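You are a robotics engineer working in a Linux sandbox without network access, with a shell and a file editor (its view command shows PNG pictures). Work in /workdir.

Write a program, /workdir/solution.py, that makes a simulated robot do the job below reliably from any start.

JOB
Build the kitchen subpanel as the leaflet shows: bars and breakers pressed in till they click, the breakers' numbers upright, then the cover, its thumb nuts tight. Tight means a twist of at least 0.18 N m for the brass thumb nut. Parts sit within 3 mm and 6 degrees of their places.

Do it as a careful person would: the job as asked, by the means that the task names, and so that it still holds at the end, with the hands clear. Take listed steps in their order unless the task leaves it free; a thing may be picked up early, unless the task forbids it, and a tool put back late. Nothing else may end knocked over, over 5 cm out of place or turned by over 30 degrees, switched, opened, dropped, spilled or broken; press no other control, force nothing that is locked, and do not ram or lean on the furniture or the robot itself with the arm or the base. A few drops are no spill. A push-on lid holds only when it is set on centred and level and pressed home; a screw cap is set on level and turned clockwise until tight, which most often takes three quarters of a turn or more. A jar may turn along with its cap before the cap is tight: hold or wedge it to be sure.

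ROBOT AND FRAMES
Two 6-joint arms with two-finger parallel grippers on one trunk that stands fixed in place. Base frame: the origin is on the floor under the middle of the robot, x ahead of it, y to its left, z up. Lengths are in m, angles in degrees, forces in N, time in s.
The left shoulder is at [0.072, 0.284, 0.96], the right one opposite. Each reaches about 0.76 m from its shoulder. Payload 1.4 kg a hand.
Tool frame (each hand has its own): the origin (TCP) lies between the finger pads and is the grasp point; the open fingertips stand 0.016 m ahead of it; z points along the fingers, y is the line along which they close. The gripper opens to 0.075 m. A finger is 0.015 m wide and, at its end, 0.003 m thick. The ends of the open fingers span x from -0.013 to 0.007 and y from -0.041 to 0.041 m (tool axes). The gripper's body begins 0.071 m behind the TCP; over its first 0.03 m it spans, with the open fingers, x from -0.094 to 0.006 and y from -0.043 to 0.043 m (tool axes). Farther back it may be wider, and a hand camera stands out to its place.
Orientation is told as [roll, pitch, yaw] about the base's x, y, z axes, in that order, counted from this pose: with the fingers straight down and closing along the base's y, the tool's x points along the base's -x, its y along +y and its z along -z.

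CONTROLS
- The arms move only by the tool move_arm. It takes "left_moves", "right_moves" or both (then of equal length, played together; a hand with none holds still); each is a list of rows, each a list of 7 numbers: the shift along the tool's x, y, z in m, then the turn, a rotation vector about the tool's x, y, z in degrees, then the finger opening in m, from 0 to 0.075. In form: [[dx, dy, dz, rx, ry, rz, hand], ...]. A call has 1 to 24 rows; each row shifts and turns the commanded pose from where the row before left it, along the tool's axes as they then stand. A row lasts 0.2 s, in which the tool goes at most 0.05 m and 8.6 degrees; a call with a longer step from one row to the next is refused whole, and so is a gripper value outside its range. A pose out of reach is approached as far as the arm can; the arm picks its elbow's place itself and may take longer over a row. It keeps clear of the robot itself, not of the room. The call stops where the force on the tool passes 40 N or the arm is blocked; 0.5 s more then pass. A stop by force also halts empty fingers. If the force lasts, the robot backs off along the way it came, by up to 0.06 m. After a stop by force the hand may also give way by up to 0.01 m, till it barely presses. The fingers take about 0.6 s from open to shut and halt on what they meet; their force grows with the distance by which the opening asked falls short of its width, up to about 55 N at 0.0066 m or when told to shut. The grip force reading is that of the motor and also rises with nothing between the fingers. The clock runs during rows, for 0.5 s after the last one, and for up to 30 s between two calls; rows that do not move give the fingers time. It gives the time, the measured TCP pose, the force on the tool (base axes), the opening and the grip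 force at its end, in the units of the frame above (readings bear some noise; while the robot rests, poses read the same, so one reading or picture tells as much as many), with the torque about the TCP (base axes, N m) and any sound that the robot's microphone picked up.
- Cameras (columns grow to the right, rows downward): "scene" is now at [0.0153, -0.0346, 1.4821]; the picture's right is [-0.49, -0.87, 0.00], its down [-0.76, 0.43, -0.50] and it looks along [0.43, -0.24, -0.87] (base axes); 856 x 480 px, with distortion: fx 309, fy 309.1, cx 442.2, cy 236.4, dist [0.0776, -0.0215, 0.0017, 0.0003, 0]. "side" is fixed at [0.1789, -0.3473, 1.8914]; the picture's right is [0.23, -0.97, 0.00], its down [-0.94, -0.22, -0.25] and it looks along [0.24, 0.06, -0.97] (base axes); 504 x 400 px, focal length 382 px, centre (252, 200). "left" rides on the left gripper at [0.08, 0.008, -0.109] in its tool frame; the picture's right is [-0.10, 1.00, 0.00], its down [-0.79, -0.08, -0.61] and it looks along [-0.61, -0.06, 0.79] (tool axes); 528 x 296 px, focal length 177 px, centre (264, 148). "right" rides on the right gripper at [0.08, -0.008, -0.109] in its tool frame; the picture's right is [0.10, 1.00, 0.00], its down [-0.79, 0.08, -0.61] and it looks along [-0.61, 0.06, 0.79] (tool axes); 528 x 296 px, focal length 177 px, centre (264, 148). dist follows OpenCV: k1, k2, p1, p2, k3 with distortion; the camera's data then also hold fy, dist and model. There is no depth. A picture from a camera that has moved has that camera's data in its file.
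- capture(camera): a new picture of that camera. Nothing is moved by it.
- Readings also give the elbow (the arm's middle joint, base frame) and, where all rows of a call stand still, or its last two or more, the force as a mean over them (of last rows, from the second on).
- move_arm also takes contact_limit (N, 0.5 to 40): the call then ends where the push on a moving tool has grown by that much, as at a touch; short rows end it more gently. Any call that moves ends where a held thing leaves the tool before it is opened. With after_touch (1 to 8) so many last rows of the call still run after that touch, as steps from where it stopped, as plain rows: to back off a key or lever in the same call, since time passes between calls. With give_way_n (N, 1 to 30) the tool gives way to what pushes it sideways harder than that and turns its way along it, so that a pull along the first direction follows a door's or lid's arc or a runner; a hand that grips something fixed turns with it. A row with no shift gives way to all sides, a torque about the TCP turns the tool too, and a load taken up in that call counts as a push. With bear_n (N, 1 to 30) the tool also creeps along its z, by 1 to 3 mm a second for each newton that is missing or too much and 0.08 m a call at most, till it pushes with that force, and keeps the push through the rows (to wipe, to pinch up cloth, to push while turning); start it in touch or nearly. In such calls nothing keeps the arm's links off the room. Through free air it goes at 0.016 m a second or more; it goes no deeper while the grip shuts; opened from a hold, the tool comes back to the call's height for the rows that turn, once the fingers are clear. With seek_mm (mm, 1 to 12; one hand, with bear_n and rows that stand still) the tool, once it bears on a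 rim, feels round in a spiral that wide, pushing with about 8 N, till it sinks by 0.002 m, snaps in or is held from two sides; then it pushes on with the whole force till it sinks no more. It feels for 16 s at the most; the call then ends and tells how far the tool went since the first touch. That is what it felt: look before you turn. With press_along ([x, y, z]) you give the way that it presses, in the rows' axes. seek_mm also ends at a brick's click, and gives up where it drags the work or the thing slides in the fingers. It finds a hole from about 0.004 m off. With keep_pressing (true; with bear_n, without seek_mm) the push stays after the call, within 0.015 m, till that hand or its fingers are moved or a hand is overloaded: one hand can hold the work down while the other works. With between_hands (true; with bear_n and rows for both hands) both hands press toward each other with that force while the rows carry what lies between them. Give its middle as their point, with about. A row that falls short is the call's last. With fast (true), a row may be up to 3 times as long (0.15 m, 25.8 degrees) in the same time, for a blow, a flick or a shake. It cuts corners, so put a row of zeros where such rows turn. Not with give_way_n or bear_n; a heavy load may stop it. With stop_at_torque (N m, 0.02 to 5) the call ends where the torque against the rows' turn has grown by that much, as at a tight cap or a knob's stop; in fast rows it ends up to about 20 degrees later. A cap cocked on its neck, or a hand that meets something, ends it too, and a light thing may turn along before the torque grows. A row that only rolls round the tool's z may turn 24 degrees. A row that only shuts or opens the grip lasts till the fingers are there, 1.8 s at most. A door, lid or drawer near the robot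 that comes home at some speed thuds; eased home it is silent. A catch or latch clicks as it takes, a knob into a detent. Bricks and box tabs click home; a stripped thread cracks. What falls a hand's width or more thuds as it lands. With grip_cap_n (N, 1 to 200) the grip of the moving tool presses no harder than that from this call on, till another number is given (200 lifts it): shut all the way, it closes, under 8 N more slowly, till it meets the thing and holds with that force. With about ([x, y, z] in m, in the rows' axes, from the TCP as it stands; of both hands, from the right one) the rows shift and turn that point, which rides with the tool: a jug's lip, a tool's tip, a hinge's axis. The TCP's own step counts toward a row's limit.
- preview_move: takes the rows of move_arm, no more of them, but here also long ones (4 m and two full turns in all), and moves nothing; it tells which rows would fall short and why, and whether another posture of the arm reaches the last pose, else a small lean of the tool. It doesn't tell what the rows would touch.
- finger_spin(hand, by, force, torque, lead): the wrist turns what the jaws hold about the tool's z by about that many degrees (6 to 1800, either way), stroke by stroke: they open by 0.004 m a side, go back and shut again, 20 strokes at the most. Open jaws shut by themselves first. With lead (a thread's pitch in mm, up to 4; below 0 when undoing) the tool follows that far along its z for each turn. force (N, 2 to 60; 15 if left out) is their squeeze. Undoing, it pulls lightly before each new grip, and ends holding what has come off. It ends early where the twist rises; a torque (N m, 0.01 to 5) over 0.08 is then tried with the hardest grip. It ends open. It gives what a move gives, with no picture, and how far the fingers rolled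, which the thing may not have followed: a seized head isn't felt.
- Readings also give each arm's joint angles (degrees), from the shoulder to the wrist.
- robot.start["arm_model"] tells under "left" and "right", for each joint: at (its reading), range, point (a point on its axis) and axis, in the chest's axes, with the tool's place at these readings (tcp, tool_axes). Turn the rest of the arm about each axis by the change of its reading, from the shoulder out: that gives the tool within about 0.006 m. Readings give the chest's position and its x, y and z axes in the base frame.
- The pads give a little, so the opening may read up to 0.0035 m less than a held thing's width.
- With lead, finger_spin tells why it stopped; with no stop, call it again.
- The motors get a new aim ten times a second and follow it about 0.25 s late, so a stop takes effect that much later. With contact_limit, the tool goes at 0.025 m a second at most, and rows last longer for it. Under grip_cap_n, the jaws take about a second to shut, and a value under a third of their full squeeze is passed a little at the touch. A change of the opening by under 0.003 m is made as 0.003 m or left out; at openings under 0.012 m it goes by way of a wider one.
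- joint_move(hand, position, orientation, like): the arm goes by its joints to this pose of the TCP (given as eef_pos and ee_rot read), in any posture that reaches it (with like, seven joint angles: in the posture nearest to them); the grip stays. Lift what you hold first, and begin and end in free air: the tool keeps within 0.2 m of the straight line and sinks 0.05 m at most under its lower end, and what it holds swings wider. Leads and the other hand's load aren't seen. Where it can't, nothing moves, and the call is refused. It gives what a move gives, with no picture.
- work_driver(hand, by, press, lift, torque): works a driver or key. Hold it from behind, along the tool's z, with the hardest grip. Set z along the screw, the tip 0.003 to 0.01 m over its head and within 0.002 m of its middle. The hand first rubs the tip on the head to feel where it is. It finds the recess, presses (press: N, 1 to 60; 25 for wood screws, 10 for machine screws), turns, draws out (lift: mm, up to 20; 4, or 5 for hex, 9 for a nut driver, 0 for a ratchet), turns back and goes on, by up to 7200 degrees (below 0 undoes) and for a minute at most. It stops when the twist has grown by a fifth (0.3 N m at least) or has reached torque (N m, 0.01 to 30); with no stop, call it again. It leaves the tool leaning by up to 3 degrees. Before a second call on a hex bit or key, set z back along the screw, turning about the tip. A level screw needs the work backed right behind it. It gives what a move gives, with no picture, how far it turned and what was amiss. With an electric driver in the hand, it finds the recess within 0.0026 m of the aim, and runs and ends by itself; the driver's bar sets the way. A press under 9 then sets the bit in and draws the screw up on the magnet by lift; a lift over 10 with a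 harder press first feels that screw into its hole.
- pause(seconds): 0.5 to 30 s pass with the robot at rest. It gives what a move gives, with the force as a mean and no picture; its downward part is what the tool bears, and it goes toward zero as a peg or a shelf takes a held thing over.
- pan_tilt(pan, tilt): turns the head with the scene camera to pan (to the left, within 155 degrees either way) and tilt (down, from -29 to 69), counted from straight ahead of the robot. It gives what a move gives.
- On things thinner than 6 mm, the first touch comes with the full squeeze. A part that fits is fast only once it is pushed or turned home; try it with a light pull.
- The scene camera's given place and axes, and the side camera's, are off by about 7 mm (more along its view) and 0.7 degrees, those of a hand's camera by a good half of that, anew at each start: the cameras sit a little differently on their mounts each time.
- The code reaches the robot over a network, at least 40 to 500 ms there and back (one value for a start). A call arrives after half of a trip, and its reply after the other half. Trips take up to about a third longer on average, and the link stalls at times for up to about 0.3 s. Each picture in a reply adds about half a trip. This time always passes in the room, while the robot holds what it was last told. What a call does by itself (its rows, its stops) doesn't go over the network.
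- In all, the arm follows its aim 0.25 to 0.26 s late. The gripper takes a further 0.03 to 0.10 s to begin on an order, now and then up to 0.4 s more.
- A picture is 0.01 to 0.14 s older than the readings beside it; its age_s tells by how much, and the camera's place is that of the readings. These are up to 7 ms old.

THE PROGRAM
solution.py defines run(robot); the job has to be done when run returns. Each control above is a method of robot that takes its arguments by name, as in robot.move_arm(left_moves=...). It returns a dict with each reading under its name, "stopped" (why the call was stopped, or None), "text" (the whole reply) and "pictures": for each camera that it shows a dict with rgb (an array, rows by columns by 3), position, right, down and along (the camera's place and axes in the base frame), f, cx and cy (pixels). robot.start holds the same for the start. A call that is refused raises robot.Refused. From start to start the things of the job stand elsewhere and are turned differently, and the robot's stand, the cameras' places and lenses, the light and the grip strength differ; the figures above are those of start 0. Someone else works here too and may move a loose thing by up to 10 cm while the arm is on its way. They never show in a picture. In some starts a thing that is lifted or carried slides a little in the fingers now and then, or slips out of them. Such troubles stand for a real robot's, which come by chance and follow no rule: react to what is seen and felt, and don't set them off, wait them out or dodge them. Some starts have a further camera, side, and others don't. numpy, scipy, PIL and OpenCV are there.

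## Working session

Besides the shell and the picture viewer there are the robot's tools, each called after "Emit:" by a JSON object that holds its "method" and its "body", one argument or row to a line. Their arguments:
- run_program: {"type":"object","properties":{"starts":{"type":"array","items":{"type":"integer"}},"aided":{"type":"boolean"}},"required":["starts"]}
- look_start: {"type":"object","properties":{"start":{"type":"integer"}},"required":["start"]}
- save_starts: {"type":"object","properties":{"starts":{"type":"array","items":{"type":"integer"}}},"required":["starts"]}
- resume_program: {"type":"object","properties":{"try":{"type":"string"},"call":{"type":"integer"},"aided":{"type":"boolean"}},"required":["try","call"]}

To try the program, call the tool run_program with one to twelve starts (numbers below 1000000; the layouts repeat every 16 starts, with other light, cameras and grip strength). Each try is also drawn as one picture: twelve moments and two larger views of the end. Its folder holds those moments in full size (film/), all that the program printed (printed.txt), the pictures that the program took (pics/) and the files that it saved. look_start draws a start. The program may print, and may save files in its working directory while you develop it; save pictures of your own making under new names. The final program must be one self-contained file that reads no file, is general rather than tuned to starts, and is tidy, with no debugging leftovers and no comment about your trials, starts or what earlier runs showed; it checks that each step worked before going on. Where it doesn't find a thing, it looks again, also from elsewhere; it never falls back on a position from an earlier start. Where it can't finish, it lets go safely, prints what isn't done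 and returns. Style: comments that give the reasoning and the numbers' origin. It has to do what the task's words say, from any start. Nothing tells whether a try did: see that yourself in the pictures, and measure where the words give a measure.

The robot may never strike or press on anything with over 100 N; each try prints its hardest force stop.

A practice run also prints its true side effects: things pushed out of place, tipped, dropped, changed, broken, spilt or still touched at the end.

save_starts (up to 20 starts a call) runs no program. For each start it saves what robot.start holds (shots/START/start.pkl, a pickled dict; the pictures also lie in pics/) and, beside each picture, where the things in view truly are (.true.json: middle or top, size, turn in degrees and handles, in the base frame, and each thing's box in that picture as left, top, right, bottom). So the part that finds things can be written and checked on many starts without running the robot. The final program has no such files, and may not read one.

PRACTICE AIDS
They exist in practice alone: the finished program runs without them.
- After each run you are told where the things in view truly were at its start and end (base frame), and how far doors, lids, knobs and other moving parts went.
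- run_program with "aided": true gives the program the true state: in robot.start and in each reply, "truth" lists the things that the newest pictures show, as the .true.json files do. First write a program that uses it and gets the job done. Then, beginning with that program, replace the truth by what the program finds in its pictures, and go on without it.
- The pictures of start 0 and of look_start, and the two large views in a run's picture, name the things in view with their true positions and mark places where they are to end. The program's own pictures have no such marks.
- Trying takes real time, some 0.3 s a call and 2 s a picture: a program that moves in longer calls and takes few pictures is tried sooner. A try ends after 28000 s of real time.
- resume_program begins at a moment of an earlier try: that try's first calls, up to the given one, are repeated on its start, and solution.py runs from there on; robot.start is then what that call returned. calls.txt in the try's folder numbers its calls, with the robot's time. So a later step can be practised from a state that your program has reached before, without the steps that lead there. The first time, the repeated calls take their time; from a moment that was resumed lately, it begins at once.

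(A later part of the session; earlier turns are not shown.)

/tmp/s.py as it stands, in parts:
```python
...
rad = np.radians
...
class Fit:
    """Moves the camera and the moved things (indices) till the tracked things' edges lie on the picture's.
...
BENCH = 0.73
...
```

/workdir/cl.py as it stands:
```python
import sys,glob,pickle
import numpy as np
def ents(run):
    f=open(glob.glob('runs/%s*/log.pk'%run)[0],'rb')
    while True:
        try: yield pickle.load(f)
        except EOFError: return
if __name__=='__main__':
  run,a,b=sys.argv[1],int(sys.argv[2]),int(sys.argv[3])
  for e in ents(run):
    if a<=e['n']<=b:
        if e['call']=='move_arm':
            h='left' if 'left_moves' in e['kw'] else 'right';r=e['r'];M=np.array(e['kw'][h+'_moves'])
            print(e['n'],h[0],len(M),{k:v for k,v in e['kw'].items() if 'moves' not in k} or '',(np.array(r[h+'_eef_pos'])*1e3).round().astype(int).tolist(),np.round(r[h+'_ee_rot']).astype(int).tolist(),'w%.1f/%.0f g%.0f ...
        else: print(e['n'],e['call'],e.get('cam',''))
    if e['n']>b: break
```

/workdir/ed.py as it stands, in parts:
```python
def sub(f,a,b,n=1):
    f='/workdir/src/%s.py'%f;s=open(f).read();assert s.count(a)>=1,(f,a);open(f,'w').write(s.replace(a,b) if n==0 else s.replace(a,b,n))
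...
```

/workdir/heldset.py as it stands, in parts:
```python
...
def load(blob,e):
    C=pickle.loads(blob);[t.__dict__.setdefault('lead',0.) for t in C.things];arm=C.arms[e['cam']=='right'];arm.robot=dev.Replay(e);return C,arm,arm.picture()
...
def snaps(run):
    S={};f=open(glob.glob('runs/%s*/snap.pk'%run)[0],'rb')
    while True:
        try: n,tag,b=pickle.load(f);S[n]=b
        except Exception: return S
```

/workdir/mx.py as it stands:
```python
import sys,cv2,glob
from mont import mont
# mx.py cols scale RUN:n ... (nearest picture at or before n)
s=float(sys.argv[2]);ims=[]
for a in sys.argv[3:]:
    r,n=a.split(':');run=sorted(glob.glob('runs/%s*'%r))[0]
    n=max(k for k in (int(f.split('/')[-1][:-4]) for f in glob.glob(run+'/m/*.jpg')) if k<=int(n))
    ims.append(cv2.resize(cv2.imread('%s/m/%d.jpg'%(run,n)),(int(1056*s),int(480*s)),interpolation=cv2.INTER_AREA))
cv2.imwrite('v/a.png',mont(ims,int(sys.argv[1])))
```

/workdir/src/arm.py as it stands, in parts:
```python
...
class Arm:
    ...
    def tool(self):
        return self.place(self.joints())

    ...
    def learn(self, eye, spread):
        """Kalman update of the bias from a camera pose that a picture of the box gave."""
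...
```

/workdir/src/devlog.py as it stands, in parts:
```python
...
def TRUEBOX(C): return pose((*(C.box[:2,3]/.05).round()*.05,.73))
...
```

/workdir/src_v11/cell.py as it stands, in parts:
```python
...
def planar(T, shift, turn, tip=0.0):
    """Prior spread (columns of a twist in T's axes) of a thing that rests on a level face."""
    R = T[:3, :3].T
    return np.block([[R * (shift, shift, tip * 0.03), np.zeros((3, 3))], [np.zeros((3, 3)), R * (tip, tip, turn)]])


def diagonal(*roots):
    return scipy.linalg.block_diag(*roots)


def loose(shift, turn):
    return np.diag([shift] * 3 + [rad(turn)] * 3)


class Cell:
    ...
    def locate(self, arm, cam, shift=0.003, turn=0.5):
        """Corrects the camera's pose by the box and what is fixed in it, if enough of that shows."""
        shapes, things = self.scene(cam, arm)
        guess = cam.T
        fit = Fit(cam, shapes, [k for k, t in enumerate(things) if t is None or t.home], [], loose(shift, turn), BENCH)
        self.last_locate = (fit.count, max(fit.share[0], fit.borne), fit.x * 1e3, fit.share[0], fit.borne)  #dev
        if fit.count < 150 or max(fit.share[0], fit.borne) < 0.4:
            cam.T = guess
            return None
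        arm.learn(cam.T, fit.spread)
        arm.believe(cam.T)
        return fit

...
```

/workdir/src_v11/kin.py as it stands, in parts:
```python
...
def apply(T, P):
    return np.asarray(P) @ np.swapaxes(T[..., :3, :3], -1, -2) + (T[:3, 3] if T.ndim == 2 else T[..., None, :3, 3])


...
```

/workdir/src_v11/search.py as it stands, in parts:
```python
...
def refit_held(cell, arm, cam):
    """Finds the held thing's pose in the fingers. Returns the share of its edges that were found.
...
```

```bash
cd /workdir && cat nuts.py; for r in runs/0[34]*; do c=$(grep -c 'felt' $r/notes.txt 2>/dev/null); [ "${c:-0}" -gt 0 ] && echo $r $c; done; cat src/parts.py; grep -n "nut" src/shapes.py src/grips.py src/plan.py src/search.py src/colours.py
```

```text
import sys,glob,re
for run in sorted(glob.glob('runs/%s*'%sys.argv[1])):
    L=[l.rstrip() for l in open(run+'/notes.txt')];o=[];on=False
    for i,l in enumerate(L):
        w=l.split()
        if len(w)<3 or not w[0].isdigit(): continue
        if w[2]=='saved' and w[3]=='thumb': on=True
        if not on: continue
        if w[2]=='plan': o.append('\n   %s %s'%(w[0],re.sub(r'U\[.*\]','',' '.join(w[5:])).replace('-U','').replace('y','')))
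        if w[2]=='watch': o.append('s' if 'slid' in l else 'w')
        if w[2]=='aligned': o.append('A')
        if w[2]=='down': o.append('d')
        if w[2]=='spiral': o.append('@')
        if w[2]=='nut': o.append(' %s:H%s '%(w[0],re.findall(r'\[(.*?)\]',l)[0].split()[2]))
        if w[2]=='stroke': o.append('T' if w[4]=='True' else '.')
        if w[2]=='turned': o.append(w[3])
        if w[2]=='SETBACK': o.append('!'+w[6][:4])
    print(run[-2:],re.sub(r'\.{4,}',lambda m:'.x%d'%len(m[0]),re.sub(r'w{3,}',lambda m:'w%d'%len(m[0]),''.join(o)))[:900])
runs/042_start53 4
runs/042_start59 1
runs/042_start62 4
runs/044_start110 7
runs/044_start78 3
from hand import *

# The box, measured in close pictures (mm). Its frame: middle of its foot, x away from the robot, y to the left.
PITCH, TRAY_FLOOR, POCKET_FLOOR, RIM, STUD_TIP = 25.4, 14, 24, 62, 78
STUDS = [(x, y) for x in (82, -82) for y in (132, -132)]
POCKETS = [(68, 0, 50), (-68, 58, 35), (-68, -58, 35)]  # middle, and half the length of its bar


def box_blocks():
    blocks = frame("steel", 100, 150, (0, RIM), 3)
    blocks += [block("floor", 97, 147, (0, 3)), block("black", 43, 131.6, (3, TRAY_FLOOR))]
    blocks += frame("black", 43, 131.6, (TRAY_FLOOR, 17.5), 4.4) + frame("black", 43, 131.6, (17.5, 20.3), 0.6)
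    for x, y in STUDS:
        sx, sy = np.sign(x), np.sign(y)
        blocks += [block("steel", (67 * sx, 97 * sx), (117 * sy, 147 * sy), (RIM - 2, RIM)), disc("tin", x, y, 2.8, (RIM, STUD_TIP))]
    for x, y, half in POCKETS:
        xs, ys = (x - 10.8, x + 10.8), (y - half - 4, y + half + 4)
        blocks += [block("black", xs, ys, (3, POCKET_FLOOR))]
        blocks += frame("black", xs, ys, (POCKET_FLOOR, 24.6), 3.3) + frame("black", xs, ys, (24.6, 27.5), 0.6)
    blocks += [block("copper", (3.8, 24.2), 125.4, (TRAY_FLOOR, TRAY_FLOOR + 0.3))]
    return blocks + [block("copper", 22.5, (y - 0.8, y + 0.8), (TRAY_FLOOR, 26.7)) for y in (np.arange(10) - 4.5) * PITCH]


BOX = Shape(box_blocks(), 0.004)
NOSE = 61  # the height of a breaker's coloured top


def breaker_blocks(paint, poles):
    """A breaker in its own frame: middle of its foot, x from the toggle towards the number."""
    half, toggle = poles * PITCH / 2 - 0.4, 5.3 + (poles - 1) * PITCH / 2
    return [block("body", 38, half, (0, 45)), block(paint, 20, half, (45, NOSE)), block("black", (-12.8, -5.6), toggle, (NOSE, 69))] + [
        disc("brass", -29, (k - (poles - 1) / 2) * PITCH, 3.5, (45, 45.5)) for k in range(poles)]


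def bar_blocks(paint, screw, half):
    """A bar along y, with a screw on top and a hole across every 10 mm."""
    ys = np.arange(10 - half, half, 10)
    return [block("black", 7, half, (0, 7.8)), block(paint, 7, half, (7.8, 24))] + [disc(screw, 0, y, 3.4, (24, 26)) for y in ys] + [
        block("hole", 7.1, (y - 2.1, y + 2.1), (13.7, 17.9), 0) for y in ys]


def cover_blocks():
    blocks = [block("steel", (22.3 * s, 100 * s), 150, (0, 2)) for s in (-1, 1)]
    blocks += [block("steel", 22.3, (128.7 * s, 150 * s), (0, 2)) for s in (-1, 1)]
    blocks += [block("body", (34.5 * s, 45.5 * s), 24.5, (2, 19.5)) for s in (-1, 1)]
    blocks += [block("yellow", (58, 88), 55, (2, 2.1)), block("white", (-88, -58), 55, (2, 2.1))]
    return blocks + [disc("bench", x, y, 3.8, (2, 2.1)) for x, y in STUDS]


def nut_blocks():
    return [disc("nut", 0, 0, 8, (0, 3.6)), disc("nut", 0, 0, 13, (3.6, 15)), disc("hole", 0, 0, 3.3, (15, 15.1))]
src/shapes.py:8:             copper=((193, 115, 72), (58, 24, 11)), yellow=((227, 183, 58), (100, 80, 25)), nut=((190, 151, 74), (74, 51, 21)))
src/grips.py:92:         "thumb nut": Kind(nut_blocks(), UPRIGHT, grips(1, 26, [(0, 0, 3.5)], 0, True, 5), 24, 0.0015)}
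src/plan.py:371:           + [("cover", seat(0, 0, RIM))] + [("thumb nut", seat(x, y, RIM + 2)) for x, y in STUDS])
src/plan.py:376:# A nut drops down its stud till it is six turns of 1 mm from the cover.
src/colours.py:40:        # A nut's polished top is as often dark as its side is bright.
src/colours.py:153:            "ground bar": "brass", "neutral bar": "tin", "thumb nut": "nut"}
```

```bash
cd /workdir && grep -n "def refit_held" -A42 src/*.py | cut -d- -f3- | cut -c1-200; cat src/grips.py
```

```text
src/search.py:211:def refit_held(cell, arm, cam):
    """Finds the held thing's pose in the fingers. Returns the share of its edges that were found.

    Between flat pads it stays within a millimetre or two of where it was gripped, unless its weight has drawn it down."""
    thing, rng, tool = cell.held, np.random.default_rng(0), cam.T @ inv(arm.mount)
    shapes, things = cell.scene(cam, arm)
    k, gripped = things.index(thing), tool @ inv(cell.anchor)
    claim(cell, cam)
    cam.free = FAR * (1 - cam.hidden)
    downs = np.linspace(cell.down, -tool[2, :3], 9) * (1, 0, 1)
    downs /= np.linalg.norm(downs, axis=1, keepdims=True)
    shifts = (rot(1, rng.normal(size=1500) * 0.1) @ rng.choice(downs, 1500)[..., None])[..., 0] * rng.uniform(0.005, 0.035, (1500, 1))
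    slides = tool @ pose(PAD + shifts, rot(1, rng.normal(size=1500) * 0.05)) @ pose(-PAD) @ inv(cell.anchor)
    # A bar's screws repeat every 10 mm, so it may have been gripped that far from where it seemed to be.
    firm = [gripped @ pose((0, y, 0)) for y in (0, 0.01, -0.01)[:3 if "bar" in thing.name and abs(cell.anchor[1, 1]) < 0.5 else 1]]
    starts = firm + [tool @ inv(cell.grasp)] * cell.slid + list(foremost(slides, look_of(thing.name).score([cam], slides)[0], 3, 0.006))
    poses, shares, doubts = [], [], []
    for n, T in enumerate(starts):
        grasp, shapes[k] = inv(T) @ tool, (thing.shape, T)
        # Blur makes a thing look nearer or farther, so along the line of sight a picture hardly outweighs the pose at the grip.
        ray = (cam.T[:3, 3] - apply(T, thing.kind.middle)) @ T[:3, :3]
        slide = 0.0016 * (np.eye(3) - 0.5 * np.outer(ray, ray) / (ray @ ray)) if n < len(firm) else 0.003 * np.eye(3)
        turn = grasp[:3, :3] * rad([0.7, 3, 0.7])
        root = np.block([[slide @ grasp[:3, :3] * (1, 0.25, 1), np.cross(apply(grasp, PAD), turn.T).T], [np.zeros((3, 3)), turn]])
        fit = Fit(cam, shapes, [k], [k], diagonal(np.zeros((6, 0)), root), BENCH)
        moved = inv(tool) @ fit.things[k][1] @ cell.anchor
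        shift = (apply(moved, PAD) - PAD) * (1, 0, 1)
        along = (downs @ shift).max()
        doubt = 2 * logm(moved[:3, :3])[1] ** 2
        if n < len(firm):
            doubt += 0.08 * bool(n) + 0.02 * (np.linalg.solve(root, fit.x[6:])[:3] ** 2).sum()
        else:
            doubt += 0.15 if along > 0.003 and np.sqrt(shift @ shift - along ** 2 + 1e-12) < 0.002 + 0.2 * along else np.inf
        poses.append(fit.things[k][1]), shares.append(fit.share[k]), doubts.append(doubt)
    gains, areas = weigh_poses(cell, arm, cam, thing, poses)
    best = (gains / (areas.max() + 1) + shares - doubts).argmax()
    cell.last_held = (gains / (areas.max() + 1), np.array(shares), np.array(doubts), [inv(tool) @ T for T in poses], best)  #dev
    cell.grasp, cell.slid = inv(poses[best]) @ tool, int(best >= len(firm))
    if not cell.slid:
        cell.anchor = inv(firm[best]) @ tool
    return shares[best]


from room import *

# The place on a pad that grips: the middle of its last 10 mm.
PAD = np.array([-0.001, 0, 0.011])
FINGERS = GRIPPER[(GRIPPER[:, 4] != 0) & (GRIPPER[:, 2] > 0)]


def grips(axis, width, bites, risk=0.0, fitting=False, step=10):
    """Grasps that close along one of a part's axes with the pads at the bites (mm), from all round that axis.

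    Each is (tool pose in the part's frame, width, risk, whether the part may be fitted with it).
    For fitting, a bite's height is that of the fingers' lowest point, since that is what must clear the neighbours."""
    y, first = np.eye(3)[axis], -np.eye(3)[0 if axis == 2 else 2]
    turns = [np.c_[np.cross(s * y, z), s * y, z] for z in rot(axis, rad(np.arange(0, 360, step))) @ first for s in (1, -1)]
    tools = [pose(np.array(bite) / 1000 - R @ PAD, R) for bite in bites for R in turns]
    if fitting:
        tools = [up(T, -(((FINGERS[:, :3] - PAD) @ T[2, :3]) - FINGERS[:, 3]).min()) for T in tools if T[2, 2] < -0.45]
    return [(T, width / 1000, risk, fitting) for T in tools]


class Kind:
    """A kind of part: its shape, the ways it rests on the bench, and the ways to hold it."""

    def __init__(self, blocks, rests, grasps, alike=1, step=0.002):
        self.shape = Shape(blocks, step)
        self.blocks = [b for b in blocks if np.prod(b[1] - b[0]) > 5e-7]  # for collisions: without labels and screws
        low, high = np.min([b[0] for b in self.blocks], 0), np.max([b[1] for b in self.blocks], 0)
        self.middle, self.size = (low + high) / 2, high - low
        self.rests = np.array([pose((0, 0, np.abs(R[2]) @ self.size / 2) - R @ self.middle, R) for R, _ in rests])
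        self.fees = np.array([fee for _, fee in rests])
        self.turns = pose((0, 0, 0), rot(2, np.arange(alike) * 2 * np.pi / alike))
        tools, widths, risks, final = (np.array(v) for v in zip(*grasps))
        # With the jaws 2.5 mm off the part's faces, all else of the part has to be 2 mm from the gripper.
        keep = hand_gap(tools, widths + 0.005, [(self.blocks, np.eye(4))]) > 0.002
        clear = np.array([self.above_bench(T, tools, widths) for T in self.rests])
        keep &= clear.any(0)
        self.tools, self.widths, self.risks, self.final, self.clear = tools[keep], widths[keep], risks[keep], final[keep], clear[:, keep]
        self.outline = np.unique(np.concatenate([lattice(lo, hi, 0.015) for lo, hi, *_ in self.blocks]).round(3), axis=0)
        self.centre = np.average([(lo + hi) / 2 for lo, hi, *_ in self.blocks], 0, [np.prod(hi - lo) for lo, hi, *_ in self.blocks])

    def rest(self, T):
        """The number of the way to rest that a pose (or each of several) comes nearest to."""
        return (T[..., 2, :3] @ self.rests[:, 2, :3].T).argmax(-1)

    def resting(self, T):
        """Whether it lies flat on the bench at this pose."""
        return np.abs((T - up(self.rests[self.rest(T)], BENCH))[2] / (1, 1, 1, 0.04)).max() < 0.03

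    def alike(self, poses, T):
        """Which of the poses face the same way as T, to 50 degrees."""
        return np.einsum("nij,kij->nk", poses[:, :3, :3], (T @ self.turns)[:, :3, :3]).max(1) > 1 + 2 * np.cos(rad(50))

    def footprint(self, rest):
        """Points, in the part's frame, that cover what it stands over when it rests so, 8 mm above the bench."""
        P = apply(self.rests[rest], np.concatenate([lattice(lo, hi, 0.018) for lo, hi, *_ in self.blocks]))
        return apply(inv(self.rests[rest]), np.unique((P * (1, 1, 0) + (0, 0, 0.008)).round(3), axis=0))

    @staticmethod
    def above_bench(T, tools, widths):
        """Which grasps of a part resting at T point downward and keep the gripper off the bench."""
        tools = T @ tools
        return ((apply(tools, hand_balls(widths)[..., :3])[..., 2] - GRIPPER[:, 3]).min(1) > 0.0015) & (tools[:, 2, 2] < -0.2)


# Ways to rest, each with the planner's fee for putting a part down so (infinite: it is only found so).
UPRIGHT = [(np.eye(3), 0.0)]
ON_SIDE = [(rot(0, rad(a)), 0.0) for a in (90, -90)]


def breaker(paint, poles):
    width, sides = poles * PITCH - 0.8, (0,) if poles == 1 else (-13, 0, 13)
    # Fitted by the number's half of the nose, shallow enough that the neighbours stop the fingers only 10 mm short.
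    grasps = grips(1, width, [(7, 0, 51.5)], 0, True) + grips(1, width, [(x, 0, 32) for x in (-25, 25)], 0.2, step=15)
    grasps += grips(0, 40, [(0, y, 55) for y in sides], 0.1)
    grasps += grips(2, 45, [(x, y, 22.5) for x in (-31, 31) for y in sides], 0.2)
    return Kind(breaker_blocks(paint, poles), UPRIGHT + ON_SIDE + [(rot(1, rad(a)), 0.2) for a in (90, -90)], grasps)


def bar(paint, screw, half):
    grasps = [g for y in (0, 0.45, -0.45) + (0.8, -0.8) * (half > 36) for g in grips(0, 14, [(0, y * half, 12)], abs(y), True)]
    grasps += grips(0, 14, [(0, s * half / 2, 12) for s in (-1, 1)], 0.1)
    grasps += grips(2, 24, [(x, s * 0.6 * half, 12) for x in (-2.5, 2.5) for s in (-1, 0, 1)], 0.1)
    if half < 36:
        grasps += grips(1, 2 * half, [(x, 0, 14) for x in (-2.5, 2.5)], 0.8)
    rests = UPRIGHT + [(rot(1, rad(a)), 0.0) for a in (90, -90)] + [(rot(0, rad(a)), 0.5) for a in (90, -90)]
    return Kind(bar_blocks(paint, screw, half), rests, grasps, 2)


KINDS = {"ground bar": bar("brass", "green", 50), "neutral bar": bar("tin", "tin", 35), "green breaker": breaker("green", 2),
         **{paint + " breaker": breaker(paint, 1) for paint in ("red", "blue", "white")},
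         "cover": Kind(cover_blocks(), UPRIGHT, grips(0, 11, [(x, 0, 5) for x in (-40, 40)], 0, True, 5), step=0.004),
         "thumb nut": Kind(nut_blocks(), UPRIGHT, grips(1, 26, [(0, 0, 3.5)], 0, True, 5), 24, 0.0015)}
```

```bash
cd /workdir && cat > nuterr.py <<'E'
from heldset import *
from cl import ents
for run in sys.argv[1:]:
    S=snaps(run);E={e['n']:e for e in ents(run) if e.get('cam')}
    last=None
    for n in sorted(S):
        if n not in E: continue
        C=pickle.loads(S[n])
        if not C.held or 'nut' not in C.held.name: continue
        e=E[n];C,arm,cam=load(S[n],e)
        if not e.get('truth'): continue
        refit_held(C,arm,cam);f=C.locate(arm,cam)
        T=arm.tool()@inv(C.grasp);m=apply(T,C.held.kind.middle)
        if m[2]<BENCH+.06: continue
        c=[apply(C.box@inv(TRUEBOX(C)),x['centre']) for x in e['truth'] if 'nut' in x['name']]
        if not c: continue
        d=min(c,key=lambda c:np.linalg.norm(c-m))-m
        if np.linalg.norm(d)>.02: continue
        cov=[apply(inv(TRUEBOX(C)),x['centre']) for x in e['truth'] if 'cover' in x['name']]
        ray=m-cam.T[:3,3];ray/=np.linalg.norm(ray);lev=ray*(1,1,0);lev/=np.linalg.norm(lev);acr=np.cross((0,0,1),lev)
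        print(run[-3:],n,arm.hand[0],fmt(apply(inv(C.box),m)*1e3,0),'el %.0f'%np.degrees(np.arcsin(-ray[2])),'lev %.1f acr %.1f z %.1f'%(d@lev*1e3,d@acr*1e3,d[2]*1e3),'ray %.1f'%(d@ray*1e3),'xy',fmt(d[:2]*1e3),'cov',fmt(cov[0][:2]*1e3,0) if cov else '', 'sd',fmt(np.sqrt(np.diag(f.spread)[:3])*1e3) if f else None)
E
python nuterr.py 042_start53 042_start59 042_start62 044_start78 044_start110; python mx.py 2 0.9 044_start110:130 044_start110:309 >/dev/null
```

```text
t53 1123 l [88 127 102] el 86 lev -0.7 acr -0.2 z 5.8 ray -5.8 xy [-0.8 -0.0] cov [1 -2] sd [0.3 0.5 0.4]
t53 1129 l [89 133 99] el 83 lev -0.3 acr 0.3 z 4.4 ray -4.4 xy [0.1 0.4] cov [1 -2] sd [0.3 0.5 0.4]
t53 1131 l [89 135 97] el 83 lev -0.5 acr -0.2 z 3.6 ray -3.7 xy [-0.4 0.2] cov [1 -2] sd [0.3 0.5 0.4]
t53 1143 l [87 131 96] el 82 lev -0.6 acr -0.0 z 3.9 ray -3.9 xy [-0.3 0.6] cov [1 -2] sd [0.3 0.4 0.3]
t53 1256 r [87 -133 100] el 86 lev -0.0 acr -0.8 z 6.1 ray -6.0 xy [0.2 -0.8] cov [1 -2] sd [0.3 0.6 0.4]
t53 1261 r [85 -126 97] el 84 lev -0.3 acr -0.6 z 5.6 ray -5.6 xy [0.2 -0.6] cov [1 -2] sd [0.3 0.6 0.4]
t53 1275 r [86 -131 91] el 87 lev -0.1 acr -0.7 z 4.7 ray -4.7 xy [0.0 -0.7] cov [1 -2] sd [0.3 0.6 0.4]
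t53 1282 r [82 -133 92] el 89 lev 0.4 acr -0.5 z -0.1 ray 0.1 xy [0.5 -0.4] cov [1 -2] sd [0.3 0.6 0.4]
t53 1521 r [-70 -129 103] el 67 lev -1.6 acr 0.7 z 0.3 ray -0.9 xy [-0.4 -1.7] cov [1 -2] sd [0.3 0.4 0.4]
t53 1527 r [-86 -133 92] el 70 lev -1.6 acr 0.7 z 1.5 ray -1.9 xy [-0.2 -1.7] cov [1 -2] sd [0.2 0.4 0.3]
t53 1532 r [-84 -131 95] el 73 lev -2.1 acr 1.1 z 1.9 ray -2.4 xy [-0.5 -2.3] cov [1 -2] sd [0.2 0.4 0.3]
t53 1537 r [-85 -132 96] el 73 lev -1.9 acr 0.7 z 2.2 ray -2.6 xy [-0.3 -2.0] cov [1 -2] sd [0.2 0.4 0.3]
t53 1548 r [-80 -131 90] el 66 lev -0.9 acr 0.9 z 0.9 ray -1.2 xy [-0.5 -1.2] cov [1 -2] sd [0.2 0.4 0.3]
t59 2053 l [80 132 101] el 22 lev -1.7 acr -0.1 z 0.7 ray -1.9 xy [-1.7 0.5] cov [0 -1] sd [0.2 0.2 0.2]
t59 2058 l [85 135 98] el 23 lev -0.7 acr -1.6 z 0.0 ray -0.7 xy [-1.2 -1.3] cov [0 -1] sd [0.2 0.2 0.2]
t59 2060 l [87 137 97] el 23 lev -0.4 acr -1.9 z 0.3 ray -0.5 xy [-1.0 -1.7] cov [0 -1] sd [0.2 0.2 0.2]
t59 2071 l [81 133 94] el 24 lev -0.7 acr -0.9 z -0.4 ray -0.5 xy [-1.0 -0.5] cov [0 -1] sd [0.1 0.2 0.2]
t62 1433 l [89 129 102] el 15 lev -3.7 acr 0.0 z 1.3 ray -3.9 xy [-3.5 1.1] cov [1 -2] sd [0.2 0.2 0.1]
t62 1436 l [84 135 98] el 17 lev -1.9 acr -2.1 z 0.6 ray -1.9 xy [-2.4 -1.4] cov [1 -2] sd [0.2 0.2 0.2]
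t62 1441 l [88 137 99] el 17 lev -1.6 acr -1.3 z 0.7 ray -1.8 xy [-1.9 -0.8] cov [1 -2] sd [0.2 0.2 0.2]
t62 1453 l [89 131 99] el 16 lev -2.0 acr -1.7 z 1.0 ray -2.2 xy [-2.4 -1.0] cov [1 -2] sd [0.2 0.2 0.1]
t62 1464 l [81 134 88] el 19 lev -1.5 acr -2.8 z 0.2 ray -1.5 xy [-2.3 -2.2] cov [1 -2] sd [0.2 0.2 0.2]
t62 1475 l [86 132 88] el 18 lev -2.0 acr -2.4 z 0.7 ray -2.1 xy [-2.6 -1.6] cov [1 -2] sd [0.2 0.2 0.2]
t62 1483 l [83 127 97] el 18 lev -2.1 acr -2.0 z 0.4 ray -2.1 xy [-2.7 -1.2] cov [1 -2] sd [0.2 0.2 0.1]
t62 1495 l [91 129 92] el 16 lev -2.0 acr -1.7 z 0.1 ray -2.0 xy [-2.4 -1.0] cov [1 -2] sd [0.2 0.2 0.1]
t62 1506 l [85 132 88] el 18 lev -1.6 acr -2.5 z -0.1 ray -1.5 xy [-2.3 -1.8] cov [1 -2] sd [0.2 0.2 0.2]
t62 1663 r [90 -133 103] el 12 lev -1.0 acr -1.2 z 0.7 ray -1.1 xy [-0.6 -1.4] cov [1 -1] sd [0.2 0.2 0.1]
t62 1669 r [80 -124 94] el 13 lev -1.1 acr -0.6 z 0.9 ray -1.2 xy [-0.8 -0.9] cov [1 -1] sd [0.1 0.1 0.1]
t62 1674 r [82 -126 96] el 13 lev -1.4 acr -1.1 z 0.6 ray -1.5 xy [-1.1 -1.4] cov [1 -1] sd [0.1 0.1 0.1]
t62 1685 r [86 -132 85] el 13 lev -0.4 acr -0.5 z 0.9 ray -0.6 xy [-0.3 -0.6] cov [1 -1] sd [0.1 0.1 0.1]
t62 1696 r [85 -132 91] el 13 lev -1.0 acr -0.4 z 0.3 ray -1.0 xy [-0.8 -0.7] cov [1 -1] sd [0.1 0.1 0.1]
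t62 1709 r [92 -130 94] el 14 lev -0.8 acr -0.7 z 0.1 ray -0.8 xy [-0.5 -1.0] cov [1 -1] sd [0.2 0.1 0.1]
t62 1735 r [84 -130 105] el 11 lev -1.3 acr -0.4 z 0.4 ray -1.3 xy [-1.1 -0.8] cov [1 -1] sd [0.1 0.1 0.1]
t62 1740 r [82 -126 94] el 12 lev -1.4 acr -1.1 z 0.8 ray -1.6 xy [-1.0 -1.5] cov [1 -1] sd [0.1 0.1 0.1]
t62 1751 r [83 -131 88] el 13 lev -1.0 acr -0.5 z 0.0 ray -1.0 xy [-0.8 -0.7] cov [1 -1] sd [0.1 0.1 0.1]
t62 1764 r [80 -132 93] el 12 lev -1.5 acr -0.8 z 0.1 ray -1.5 xy [-1.2 -1.3] cov [1 -1] sd [0.1 0.1 0.1]
t62 1776 r [83 -131 84] el 14 lev -0.6 acr -0.5 z 0.0 ray -0.6 xy [-0.5 -0.7] cov [1 -1] sd [0.1 0.1 0.1]
t78 145 l [81 130 95] el 16 lev 2.4 acr -0.3 z 0.8 ray 2.1 xy [2.2 -1.1] cov [1 0] sd [0.2 0.3 0.3]
t78 150 l [87 133 100] el 17 lev 2.1 acr -0.6 z 1.1 ray 1.7 xy [1.8 -1.3] cov [1 0] sd [0.2 0.3 0.3]
t78 155 l [85 137 94] el 17 lev 1.8 acr -0.7 z 0.8 ray 1.5 xy [1.5 -1.1] cov [1 0] sd [0.2 0.3 0.3]
t78 164 l [84 132 91] el 18 lev 2.7 acr -0.2 z 0.1 ray 2.5 xy [2.5 -1.0] cov [1 0] sd [0.2 0.3 0.3]
t78 170 l [79 133 81] el 20 lev 3.2 acr -0.3 z 0.1 ray 2.9 xy [2.9 -1.2] cov [1 0] sd [0.2 0.3 0.2]
t78 298 r [87 -129 105] el 10 lev -0.9 acr -0.0 z 0.4 ray -0.9 xy [-0.8 -0.3] cov [1 0] sd [0.2 0.3 0.2]
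t78 302 r [82 -126 98] el 11 lev -0.4 acr -0.0 z 0.1 ray -0.4 xy [-0.4 -0.1] cov [1 0] sd [0.2 0.3 0.2]
t78 311 r [83 -129 87] el 12 lev 0.0 acr 0.4 z -0.2 ray 0.1 xy [-0.1 0.4] cov [1 0] sd [0.2 0.3 0.2]
t78 316 r [82 -133 77] el 13 lev 0.0 acr 0.9 z -0.1 ray 0.0 xy [-0.2 0.8] cov [1 0] sd [0.2 0.3 0.3]
t78 580 l [-72 130 106] el 55 lev 0.6 acr -1.3 z 1.5 ray -0.9 xy [1.4 0.3] cov [1 0] sd [0.5 0.6 0.4]
t78 586 l [-84 131 91] el 54 lev 0.6 acr -0.3 z 2.6 ray -1.8 xy [0.4 0.5] cov [1 0] sd [0.4 0.6 0.4]
t78 591 l [-85 132 91] el 54 lev 0.2 acr -0.3 z 1.7 ray -1.3 xy [0.3 0.2] cov [1 0] sd [0.4 0.5 0.4]
t78 596 l [-87 129 93] el 56 lev 1.1 acr -1.2 z 2.5 ray -1.5 xy [1.3 0.9] cov [1 0] sd [0.4 0.6 0.4]
t78 608 l [-81 133 87] el 54 lev 0.4 acr -0.5 z 1.9 ray -1.2 xy [0.5 0.4] cov [1 0] sd [0.4 0.5 0.4]
t78 613 l [-83 132 75] el 54 lev 0.2 acr -1.0 z 2.1 ray -1.6 xy [1.0 0.2] cov [1 0] sd [0.4 0.5 0.4]
110 125 l [86 131 104] el 14 lev 4.0 acr -0.2 z -0.2 ray 3.9 xy [3.7 -1.4] cov [1 0] sd [0.3 0.3 0.2]
110 130 l [87 136 98] el 14 lev 4.0 acr 0.0 z -0.0 ray 3.9 xy [3.8 -1.1] cov [1 0] sd [0.2 0.3 0.2]
110 141 l [83 130 87] el 15 lev 3.7 acr -0.3 z -0.1 ray 3.6 xy [3.4 -1.4] cov [1 0] sd [0.2 0.3 0.2]
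110 150 l [81 130 89] el 16 lev 3.3 acr -0.0 z 0.0 ray 3.1 xy [3.1 -1.1] cov [1 0] sd [0.2 0.3 0.2]
110 162 l [85 130 86] el 15 lev 3.5 acr 0.2 z -0.9 ray 3.6 xy [3.4 -0.9] cov [1 0] sd [0.2 0.3 0.2]
110 174 l [84 125 100] el 15 lev 3.6 acr -0.2 z -0.5 ray 3.6 xy [3.4 -1.4] cov [1 0] sd [0.2 0.3 0.2]
110 184 l [88 130 87] el 16 lev 3.3 acr 0.4 z -0.7 ray 3.4 xy [3.2 -0.7] cov [1 0] sd [0.2 0.3 0.2]
110 195 l [89 130 89] el 17 lev 3.6 acr -0.1 z -0.8 ray 3.7 xy [3.4 -1.3] cov [1 0] sd [0.2 0.3 0.2]
110 207 l [91 129 87] el 17 lev 2.9 acr 1.3 z 0.4 ray 2.6 xy [3.1 0.3] cov [1 0] sd [0.3 0.3 0.4]
110 218 l [88 136 101] el 12 lev 3.1 acr -0.6 z -2.0 ray 3.4 xy [2.7 -1.6] cov [1 0] sd [0.2 0.3 0.2]
110 223 l [85 137 93] el 13 lev 3.8 acr -0.2 z -0.4 ray 3.7 xy [3.5 -1.3] cov [1 0] sd [0.2 0.3 0.2]
110 227 l [86 137 94] el 13 lev 3.3 acr -0.5 z -0.4 ray 3.3 xy [3.0 -1.5] cov [1 0] sd [0.2 0.3 0.2]
110 241 l [88 130 88] el 12 lev 3.7 acr -0.3 z 0.1 ray 3.6 xy [3.4 -1.5] cov [1 0] sd [0.2 0.3 0.2]
110 252 l [84 131 86] el 11 lev 3.7 acr -0.0 z 0.2 ray 3.6 xy [3.5 -1.2] cov [1 0] sd [0.2 0.3 0.2]
110 266 l [91 128 92] el 10 lev 2.9 acr 0.6 z -1.1 ray 3.1 xy [3.0 -0.3] cov [1 0] sd [0.2 0.3 0.2]
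110 294 l [84 133 104] el 15 lev 2.5 acr 0.2 z -0.1 ray 2.4 xy [2.4 -0.6] cov [1 0] sd [0.2 0.3 0.2]
110 299 l [88 136 99] el 15 lev 0.8 acr -0.5 z 0.5 ray 0.6 xy [0.6 -0.7] cov [1 0] sd [0.3 0.4 0.4]
110 304 l [84 137 95] el 16 lev 1.8 acr 0.4 z 0.1 ray 1.7 xy [1.8 -0.1] cov [1 0] sd [0.2 0.3 0.3]
110 309 l [89 136 97] el 15 lev 1.5 acr 0.0 z 0.7 ray 1.3 xy [1.5 -0.4] cov [1 0] sd [0.3 0.4 0.4]
110 321 l [87 131 86] el 16 lev 2.6 acr -0.1 z 0.2 ray 2.5 xy [2.5 -1.0] cov [1 0] sd [0.2 0.3 0.2]
110 331 l [84 131 86] el 16 lev 2.5 acr -0.4 z -0.2 ray 2.5 xy [2.2 -1.2] cov [1 0] sd [0.2 0.3 0.2]
110 344 l [89 130 88] el 15 lev 1.7 acr 0.9 z -0.5 ray 1.8 xy [1.9 0.3] cov [1 0] sd [0.2 0.3 0.2]
110 351 l [83 126 99] el 16 lev 2.5 acr -0.2 z -0.0 ray 2.4 xy [2.3 -1.1] cov [1 0] sd [0.2 0.3 0.2]
110 359 l [83 131 90] el 18 lev 2.8 acr -0.1 z 1.3 ray 2.2 xy [2.6 -1.0] cov [1 0] sd [0.2 0.3 0.2]
110 370 l [88 130 99] el 17 lev 2.1 acr 0.3 z -0.1 ray 2.1 xy [2.1 -0.4] cov [1 0] sd [0.3 0.3 0.2]
110 381 l [90 130 96] el 17 lev 1.5 acr 0.4 z -0.2 ray 1.5 xy [1.5 -0.1] cov [1 0] sd [0.2 0.3 0.3]
110 391 l [87 135 102] el 18 lev 1.8 acr 1.1 z 0.2 ray 1.6 xy [2.0 0.5] cov [1 0] sd [0.3 0.4 0.4]
110 396 l [86 137 94] el 18 lev 2.4 acr 0.7 z 0.2 ray 2.3 xy [2.5 -0.1] cov [1 0] sd [0.3 0.3 0.2]
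110 401 l [87 136 96] el 18 lev 2.4 acr 0.2 z -0.1 ray 2.3 xy [2.3 -0.4] cov [1 0] sd [0.3 0.3 0.2]
110 413 l [86 131 87] el 18 lev 2.0 acr 0.7 z -0.4 ray 2.0 xy [2.1 0.0] cov [1 0] sd [0.3 0.3 0.3]
110 424 l [85 132 92] el 18 lev 2.1 acr 0.1 z 0.1 ray 2.0 xy [2.0 -0.6] cov [1 0] sd [0.2 0.3 0.2]
110 435 l [90 130 92] el 17 lev 2.3 acr -0.1 z 0.2 ray 2.1 xy [2.1 -0.8] cov [1 0] sd [0.2 0.3 0.3]
110 465 l [85 133 109] el 15 lev -0.9 acr 0.1 z 1.1 ray -1.1 xy [-0.8 0.4] cov [1 0] sd [0.3 0.4 0.3]
110 470 l [84 135 95] el 16 lev -0.0 acr -0.6 z 1.1 ray -0.3 xy [-0.2 -0.6] cov [1 0] sd [0.2 0.3 0.2]
110 475 l [83 137 93] el 17 lev -0.4 acr -0.5 z 0.8 ray -0.6 xy [-0.5 -0.4] cov [1 0] sd [0.2 0.3 0.2]
110 480 l [83 137 89] el 17 lev 0.1 acr -0.1 z 0.6 ray -0.1 xy [0.1 -0.1] cov [1 0] sd [0.2 0.3 0.2]
110 491 l [85 132 92] el 17 lev -0.5 acr -0.0 z 0.9 ray -0.7 xy [-0.5 0.1] cov [1 0] sd [0.2 0.3 0.2]
110 496 l [82 132 78] el 17 lev -0.2 acr -0.0 z 0.6 ray -0.4 xy [-0.2 0.0] cov [1 0] sd [0.2 0.3 0.2]
```

View /workdir/v/a.png

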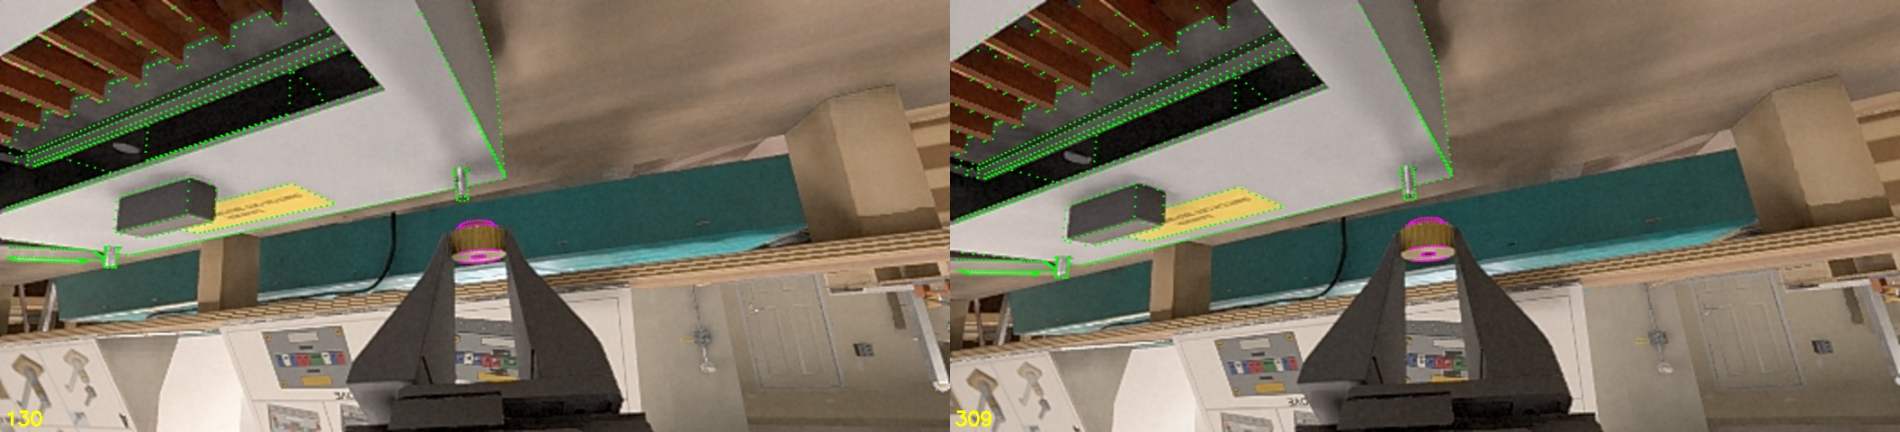

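```bash
cd /workdir && cat > e49.py <<'E'
from ed import *
sub('cell','''        guess = cam.T
        fit = Fit(cam, shapes, [k for k, t in enumerate(things) if t is None or t.home], [], loose(shift, turn), BENCH)
''','''        guess, fixed = cam.T, [k for k, t in enumerate(things) if t is None or t.home]
        # The cover's holes leave it a millimetre or two of play on the studs.
        cover = [k for k in fixed[1:] if things[k].name == "cover"]
        fit = Fit(cam, shapes, fixed, cover, diagonal(loose(shift, turn), *[planar(self.box, 0.0012, rad(0.3)) for _ in cover]), BENCH)
''')
sub('cell','arm.learn(cam.T, fit.spread)','arm.learn(cam.T, fit.spread[:6, :6])')
E
python e49.py; grep -n "def seat" -A3 src/plan.py; sed -n 365,403p src/plan.py
```

```text
359:def seat(x, y, z):
360-    return pose(np.array([x, y, z]) / 1000)
361-
362-


# The leaflet's steps 2 to 8: each part and its seat in the box's frame. Blades count from the left.
LEAFLET = ([("ground bar", seat(*POCKETS[0][:2], POCKET_FLOOR))] + [("neutral bar", seat(x, y, POCKET_FLOOR)) for x, y, _ in POCKETS[1:]]
           + [("green breaker", blade(3.5))] + [("red breaker", blade(k)) for k in (0, 5, 6)]
           + [("blue breaker", blade(k)) for k in (1, 7, 9)] + [("white breaker", blade(k)) for k in (2, 8)]
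           + [("cover", seat(0, 0, RIM))] + [("thumb nut", seat(x, y, RIM + 2)) for x, y in STUDS])


# A breaker's dark body looks this much farther from the robot than it is.
LOOKS_FARTHER = 0.0012
# A nut drops down its stud till it is six turns of 1 mm from the cover.
THREAD, TURNS = 0.0056, 6


def neighbours(cell, S, width):
    """The sides (1 left, -1 right) on which a breaker of this width has a fitted one next to its seat, the nearer arm's first."""
    offsets = [(inv(S) @ t.T)[1, 3] for t in cell.things if t.home and "breaker" in t.name]
    return sorted((np.sign(y) for y in offsets if abs(y) < width / 2 + 0.03), reverse=bool(S[1, 3] > 0))


def rolled(S, side, depth, roll, gap=0.0):
    """A breaker rolled towards one side: its low edge so deep under that neighbour's top, its face so far from it."""
    edge = pose((0, side * 0.0123, 0))
    return S @ pose((0, side * (0.0008 - gap - depth * np.tan(rad(roll))), NOSE / 1000 - depth)) @ edge @ pose(R=rot(0, -side * rad(roll))) @ inv(edge)


def goals_for(cell, name, S):
    """The poses in which a part may be let go over its seat S, a fee for each, and the move back to where it comes from."""
    kind = KINDS[name]
    if "bar" in name:
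        # Beyond the upright hand's reach a bar goes in tilted on its near edge; under 31 degrees it falls onto its foot.
        tilts, edge = np.arange(0, 25, 4), pose((-0.007, 0, 0))
        poses = S @ pose(np.outer(tilts > 0, (-0.001, 0, 0))) @ edge @ pose(R=rot(1, -rad(tilts))) @ inv(edge)
        return (poses[:, None] @ kind.turns).reshape(-1, 4, 4), np.repeat((tilts / 12) ** 2, 2), pose((0, 0, 0.012))
    if "breaker" in name:
        sides, goal = neighbours(cell, S, kind.size[1]), up(S, 0.014)
        return goal[None], np.zeros(1), (rolled(S, sides[0], -0.012, 7) if len(sides) == 2 else up(S, 0.05)) @ inv(goal)
    return up(S, 0.002 if name == "cover" else THREAD) @ kind.turns, np.zeros(len(kind.turns)), pose((0, 0, 0.025))
```

```bash
cd /workdir && python nuterr.py 042_start53 042_start59 042_start62 044_start78 044_start110 | awk '{k=$1" "$3" "($4<"[0"?"n":"f"); print}' | sed 's/ sd .*//' | awk 'NR%2==1' 
```

```text
t53 1123 l [88 127 102] el 85 lev -0.5 acr -0.5 z 5.9 ray -6.0 xy [-0.6 -0.3] cov [1 -2]
t53 1131 l [90 135 98] el 83 lev -0.4 acr -0.4 z 3.1 ray -3.1 xy [-0.6 0.1] cov [1 -2]
t53 1256 r [87 -133 101] el 85 lev -0.4 acr -0.6 z 5.2 ray -5.2 xy [-0.3 -0.7] cov [1 -2]
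t53 1275 r [87 -131 92] el 87 lev -0.6 acr -0.6 z 3.8 ray -3.9 xy [-0.5 -0.7] cov [1 -2]
t53 1521 r [-70 -130 104] el 67 lev -0.7 acr 0.4 z -0.5 ray 0.2 xy [-0.2 -0.8] cov [1 -2]
t53 1532 r [-85 -132 97] el 73 lev -1.1 acr 0.3 z 0.1 ray -0.4 xy [0.0 -1.1] cov [1 -2]
t53 1548 r [-81 -132 91] el 66 lev -0.2 acr 0.4 z 0.1 ray -0.2 xy [-0.3 -0.4] cov [1 -2]
t59 2058 l [86 134 97] el 23 lev -1.5 acr -0.7 z 0.9 ray -1.7 xy [-1.6 -0.2] cov [0 -1]
t59 2071 l [81 132 94] el 25 lev -1.1 acr -0.5 z 0.1 ray -1.0 xy [-1.2 -0.1] cov [0 -1]
t62 1436 l [85 134 98] el 17 lev -2.8 acr -0.8 z 0.7 ray -2.8 xy [-2.9 0.1] cov [1 -2]
t62 1453 l [90 130 99] el 16 lev -2.8 acr -0.6 z 1.1 ray -3.0 xy [-2.8 0.3] cov [1 -2]
t62 1475 l [86 131 88] el 17 lev -2.7 acr -1.6 z 0.5 ray -2.7 xy [-3.1 -0.6] cov [1 -2]
t62 1495 l [91 129 92] el 16 lev -2.0 acr -1.6 z -0.3 ray -1.9 xy [-2.4 -0.9] cov [1 -2]
t62 1663 r [89 -133 104] el 12 lev -0.3 acr -0.6 z -0.2 ray -0.3 xy [-0.1 -0.6] cov [1 -1]
t62 1674 r [82 -126 97] el 12 lev -0.9 acr -0.6 z -0.1 ray -0.9 xy [-0.7 -0.8] cov [1 -1]
t62 1696 r [85 -133 91] el 13 lev -0.7 acr -0.2 z -0.1 ray -0.7 xy [-0.7 -0.4] cov [1 -1]
t62 1735 r [84 -131 106] el 11 lev -0.5 acr 0.2 z -0.6 ray -0.4 xy [-0.6 0.0] cov [1 -1]
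t62 1751 r [83 -132 88] el 13 lev -0.7 acr -0.2 z -0.4 ray -0.6 xy [-0.7 -0.4] cov [1 -1]
t62 1776 r [83 -132 84] el 13 lev -0.3 acr -0.1 z -0.5 ray -0.1 xy [-0.2 -0.2] cov [1 -1]
t78 150 l [88 134 101] el 17 lev 1.8 acr -1.2 z 0.1 ray 1.7 xy [1.4 -1.7] cov [1 0]
t78 164 l [85 132 91] el 18 lev 1.9 acr -0.6 z -0.4 ray 1.9 xy [1.7 -1.2] cov [1 0]
t78 298 r [88 -129 105] el 10 lev -1.6 acr 0.0 z 0.4 ray -1.6 xy [-1.5 -0.4] cov [1 0]
t78 311 r [83 -130 87] el 12 lev 0.6 acr 0.9 z -0.1 ray 0.6 xy [0.3 1.0] cov [1 0]
t78 580 l [-71 130 106] el 56 lev 0.4 acr -0.4 z 0.9 ray -0.5 xy [0.4 0.3] cov [1 0]
t78 591 l [-85 132 92] el 54 lev 0.3 acr -0.1 z 1.5 ray -1.0 xy [0.1 0.3] cov [1 0]
t78 608 l [-80 133 88] el 54 lev 0.5 acr 0.0 z 1.1 ray -0.6 xy [0.0 0.5] cov [1 0]
110 125 l [88 131 104] el 14 lev 2.4 acr -0.4 z -0.2 ray 2.4 xy [2.1 -1.2] cov [1 0]
110 141 l [84 130 87] el 15 lev 2.1 acr -0.6 z -0.1 ray 2.1 xy [1.8 -1.3] cov [1 0]
110 162 l [86 130 86] el 16 lev 2.1 acr -0.3 z -0.8 ray 2.3 xy [1.9 -0.9] cov [1 0]
110 184 l [89 130 87] el 17 lev 1.8 acr -0.0 z -0.6 ray 1.9 xy [1.7 -0.6] cov [1 0]
110 207 l [92 129 87] el 17 lev 2.3 acr 0.3 z -0.0 ray 2.2 xy [2.3 -0.4] cov [1 0]
110 223 l [87 137 93] el 13 lev 2.3 acr -0.3 z -0.4 ray 2.3 xy [2.1 -1.0] cov [1 0]
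110 241 l [89 130 88] el 12 lev 2.1 acr -0.5 z 0.1 ray 2.1 xy [1.8 -1.2] cov [1 0]
110 266 l [93 129 92] el 10 lev 1.4 acr -0.2 z -0.9 ray 1.6 xy [1.3 -0.6] cov [1 0]
110 299 l [89 136 100] el 15 lev 0.5 acr -0.9 z -0.4 ray 0.6 xy [0.2 -1.0] cov [1 0]
110 309 l [89 136 98] el 15 lev 0.8 acr -0.3 z 0.2 ray 0.7 xy [0.7 -0.5] cov [1 0]
110 331 l [85 131 86] el 16 lev 1.2 acr -0.7 z -0.2 ray 1.2 xy [0.9 -1.0] cov [1 0]
110 351 l [84 126 99] el 17 lev 1.0 acr -0.6 z -0.1 ray 1.0 xy [0.7 -1.0] cov [1 0]
110 370 l [89 131 99] el 17 lev 0.8 acr -0.5 z -0.2 ray 0.8 xy [0.6 -0.7] cov [1 0]
110 391 l [88 136 102] el 19 lev 0.6 acr 0.2 z -0.1 ray 0.6 xy [0.6 0.0] cov [1 0]
110 401 l [88 136 96] el 18 lev 0.8 acr -0.2 z -0.1 ray 0.8 xy [0.8 -0.4] cov [1 0]
110 424 l [87 132 92] el 19 lev 0.6 acr -0.4 z 0.1 ray 0.5 xy [0.4 -0.5] cov [1 0]
110 465 l [86 133 109] el 16 lev -2.3 acr -0.3 z 0.9 ray -2.4 xy [-2.3 0.4] cov [1 0]
110 475 l [84 137 93] el 18 lev -1.8 acr -0.7 z 0.8 ray -2.0 xy [-2.0 -0.2] cov [1 0]
110 491 l [86 132 92] el 17 lev -2.0 acr -0.4 z 0.9 ray -2.1 xy [-2.0 0.3] cov [1 0]
```

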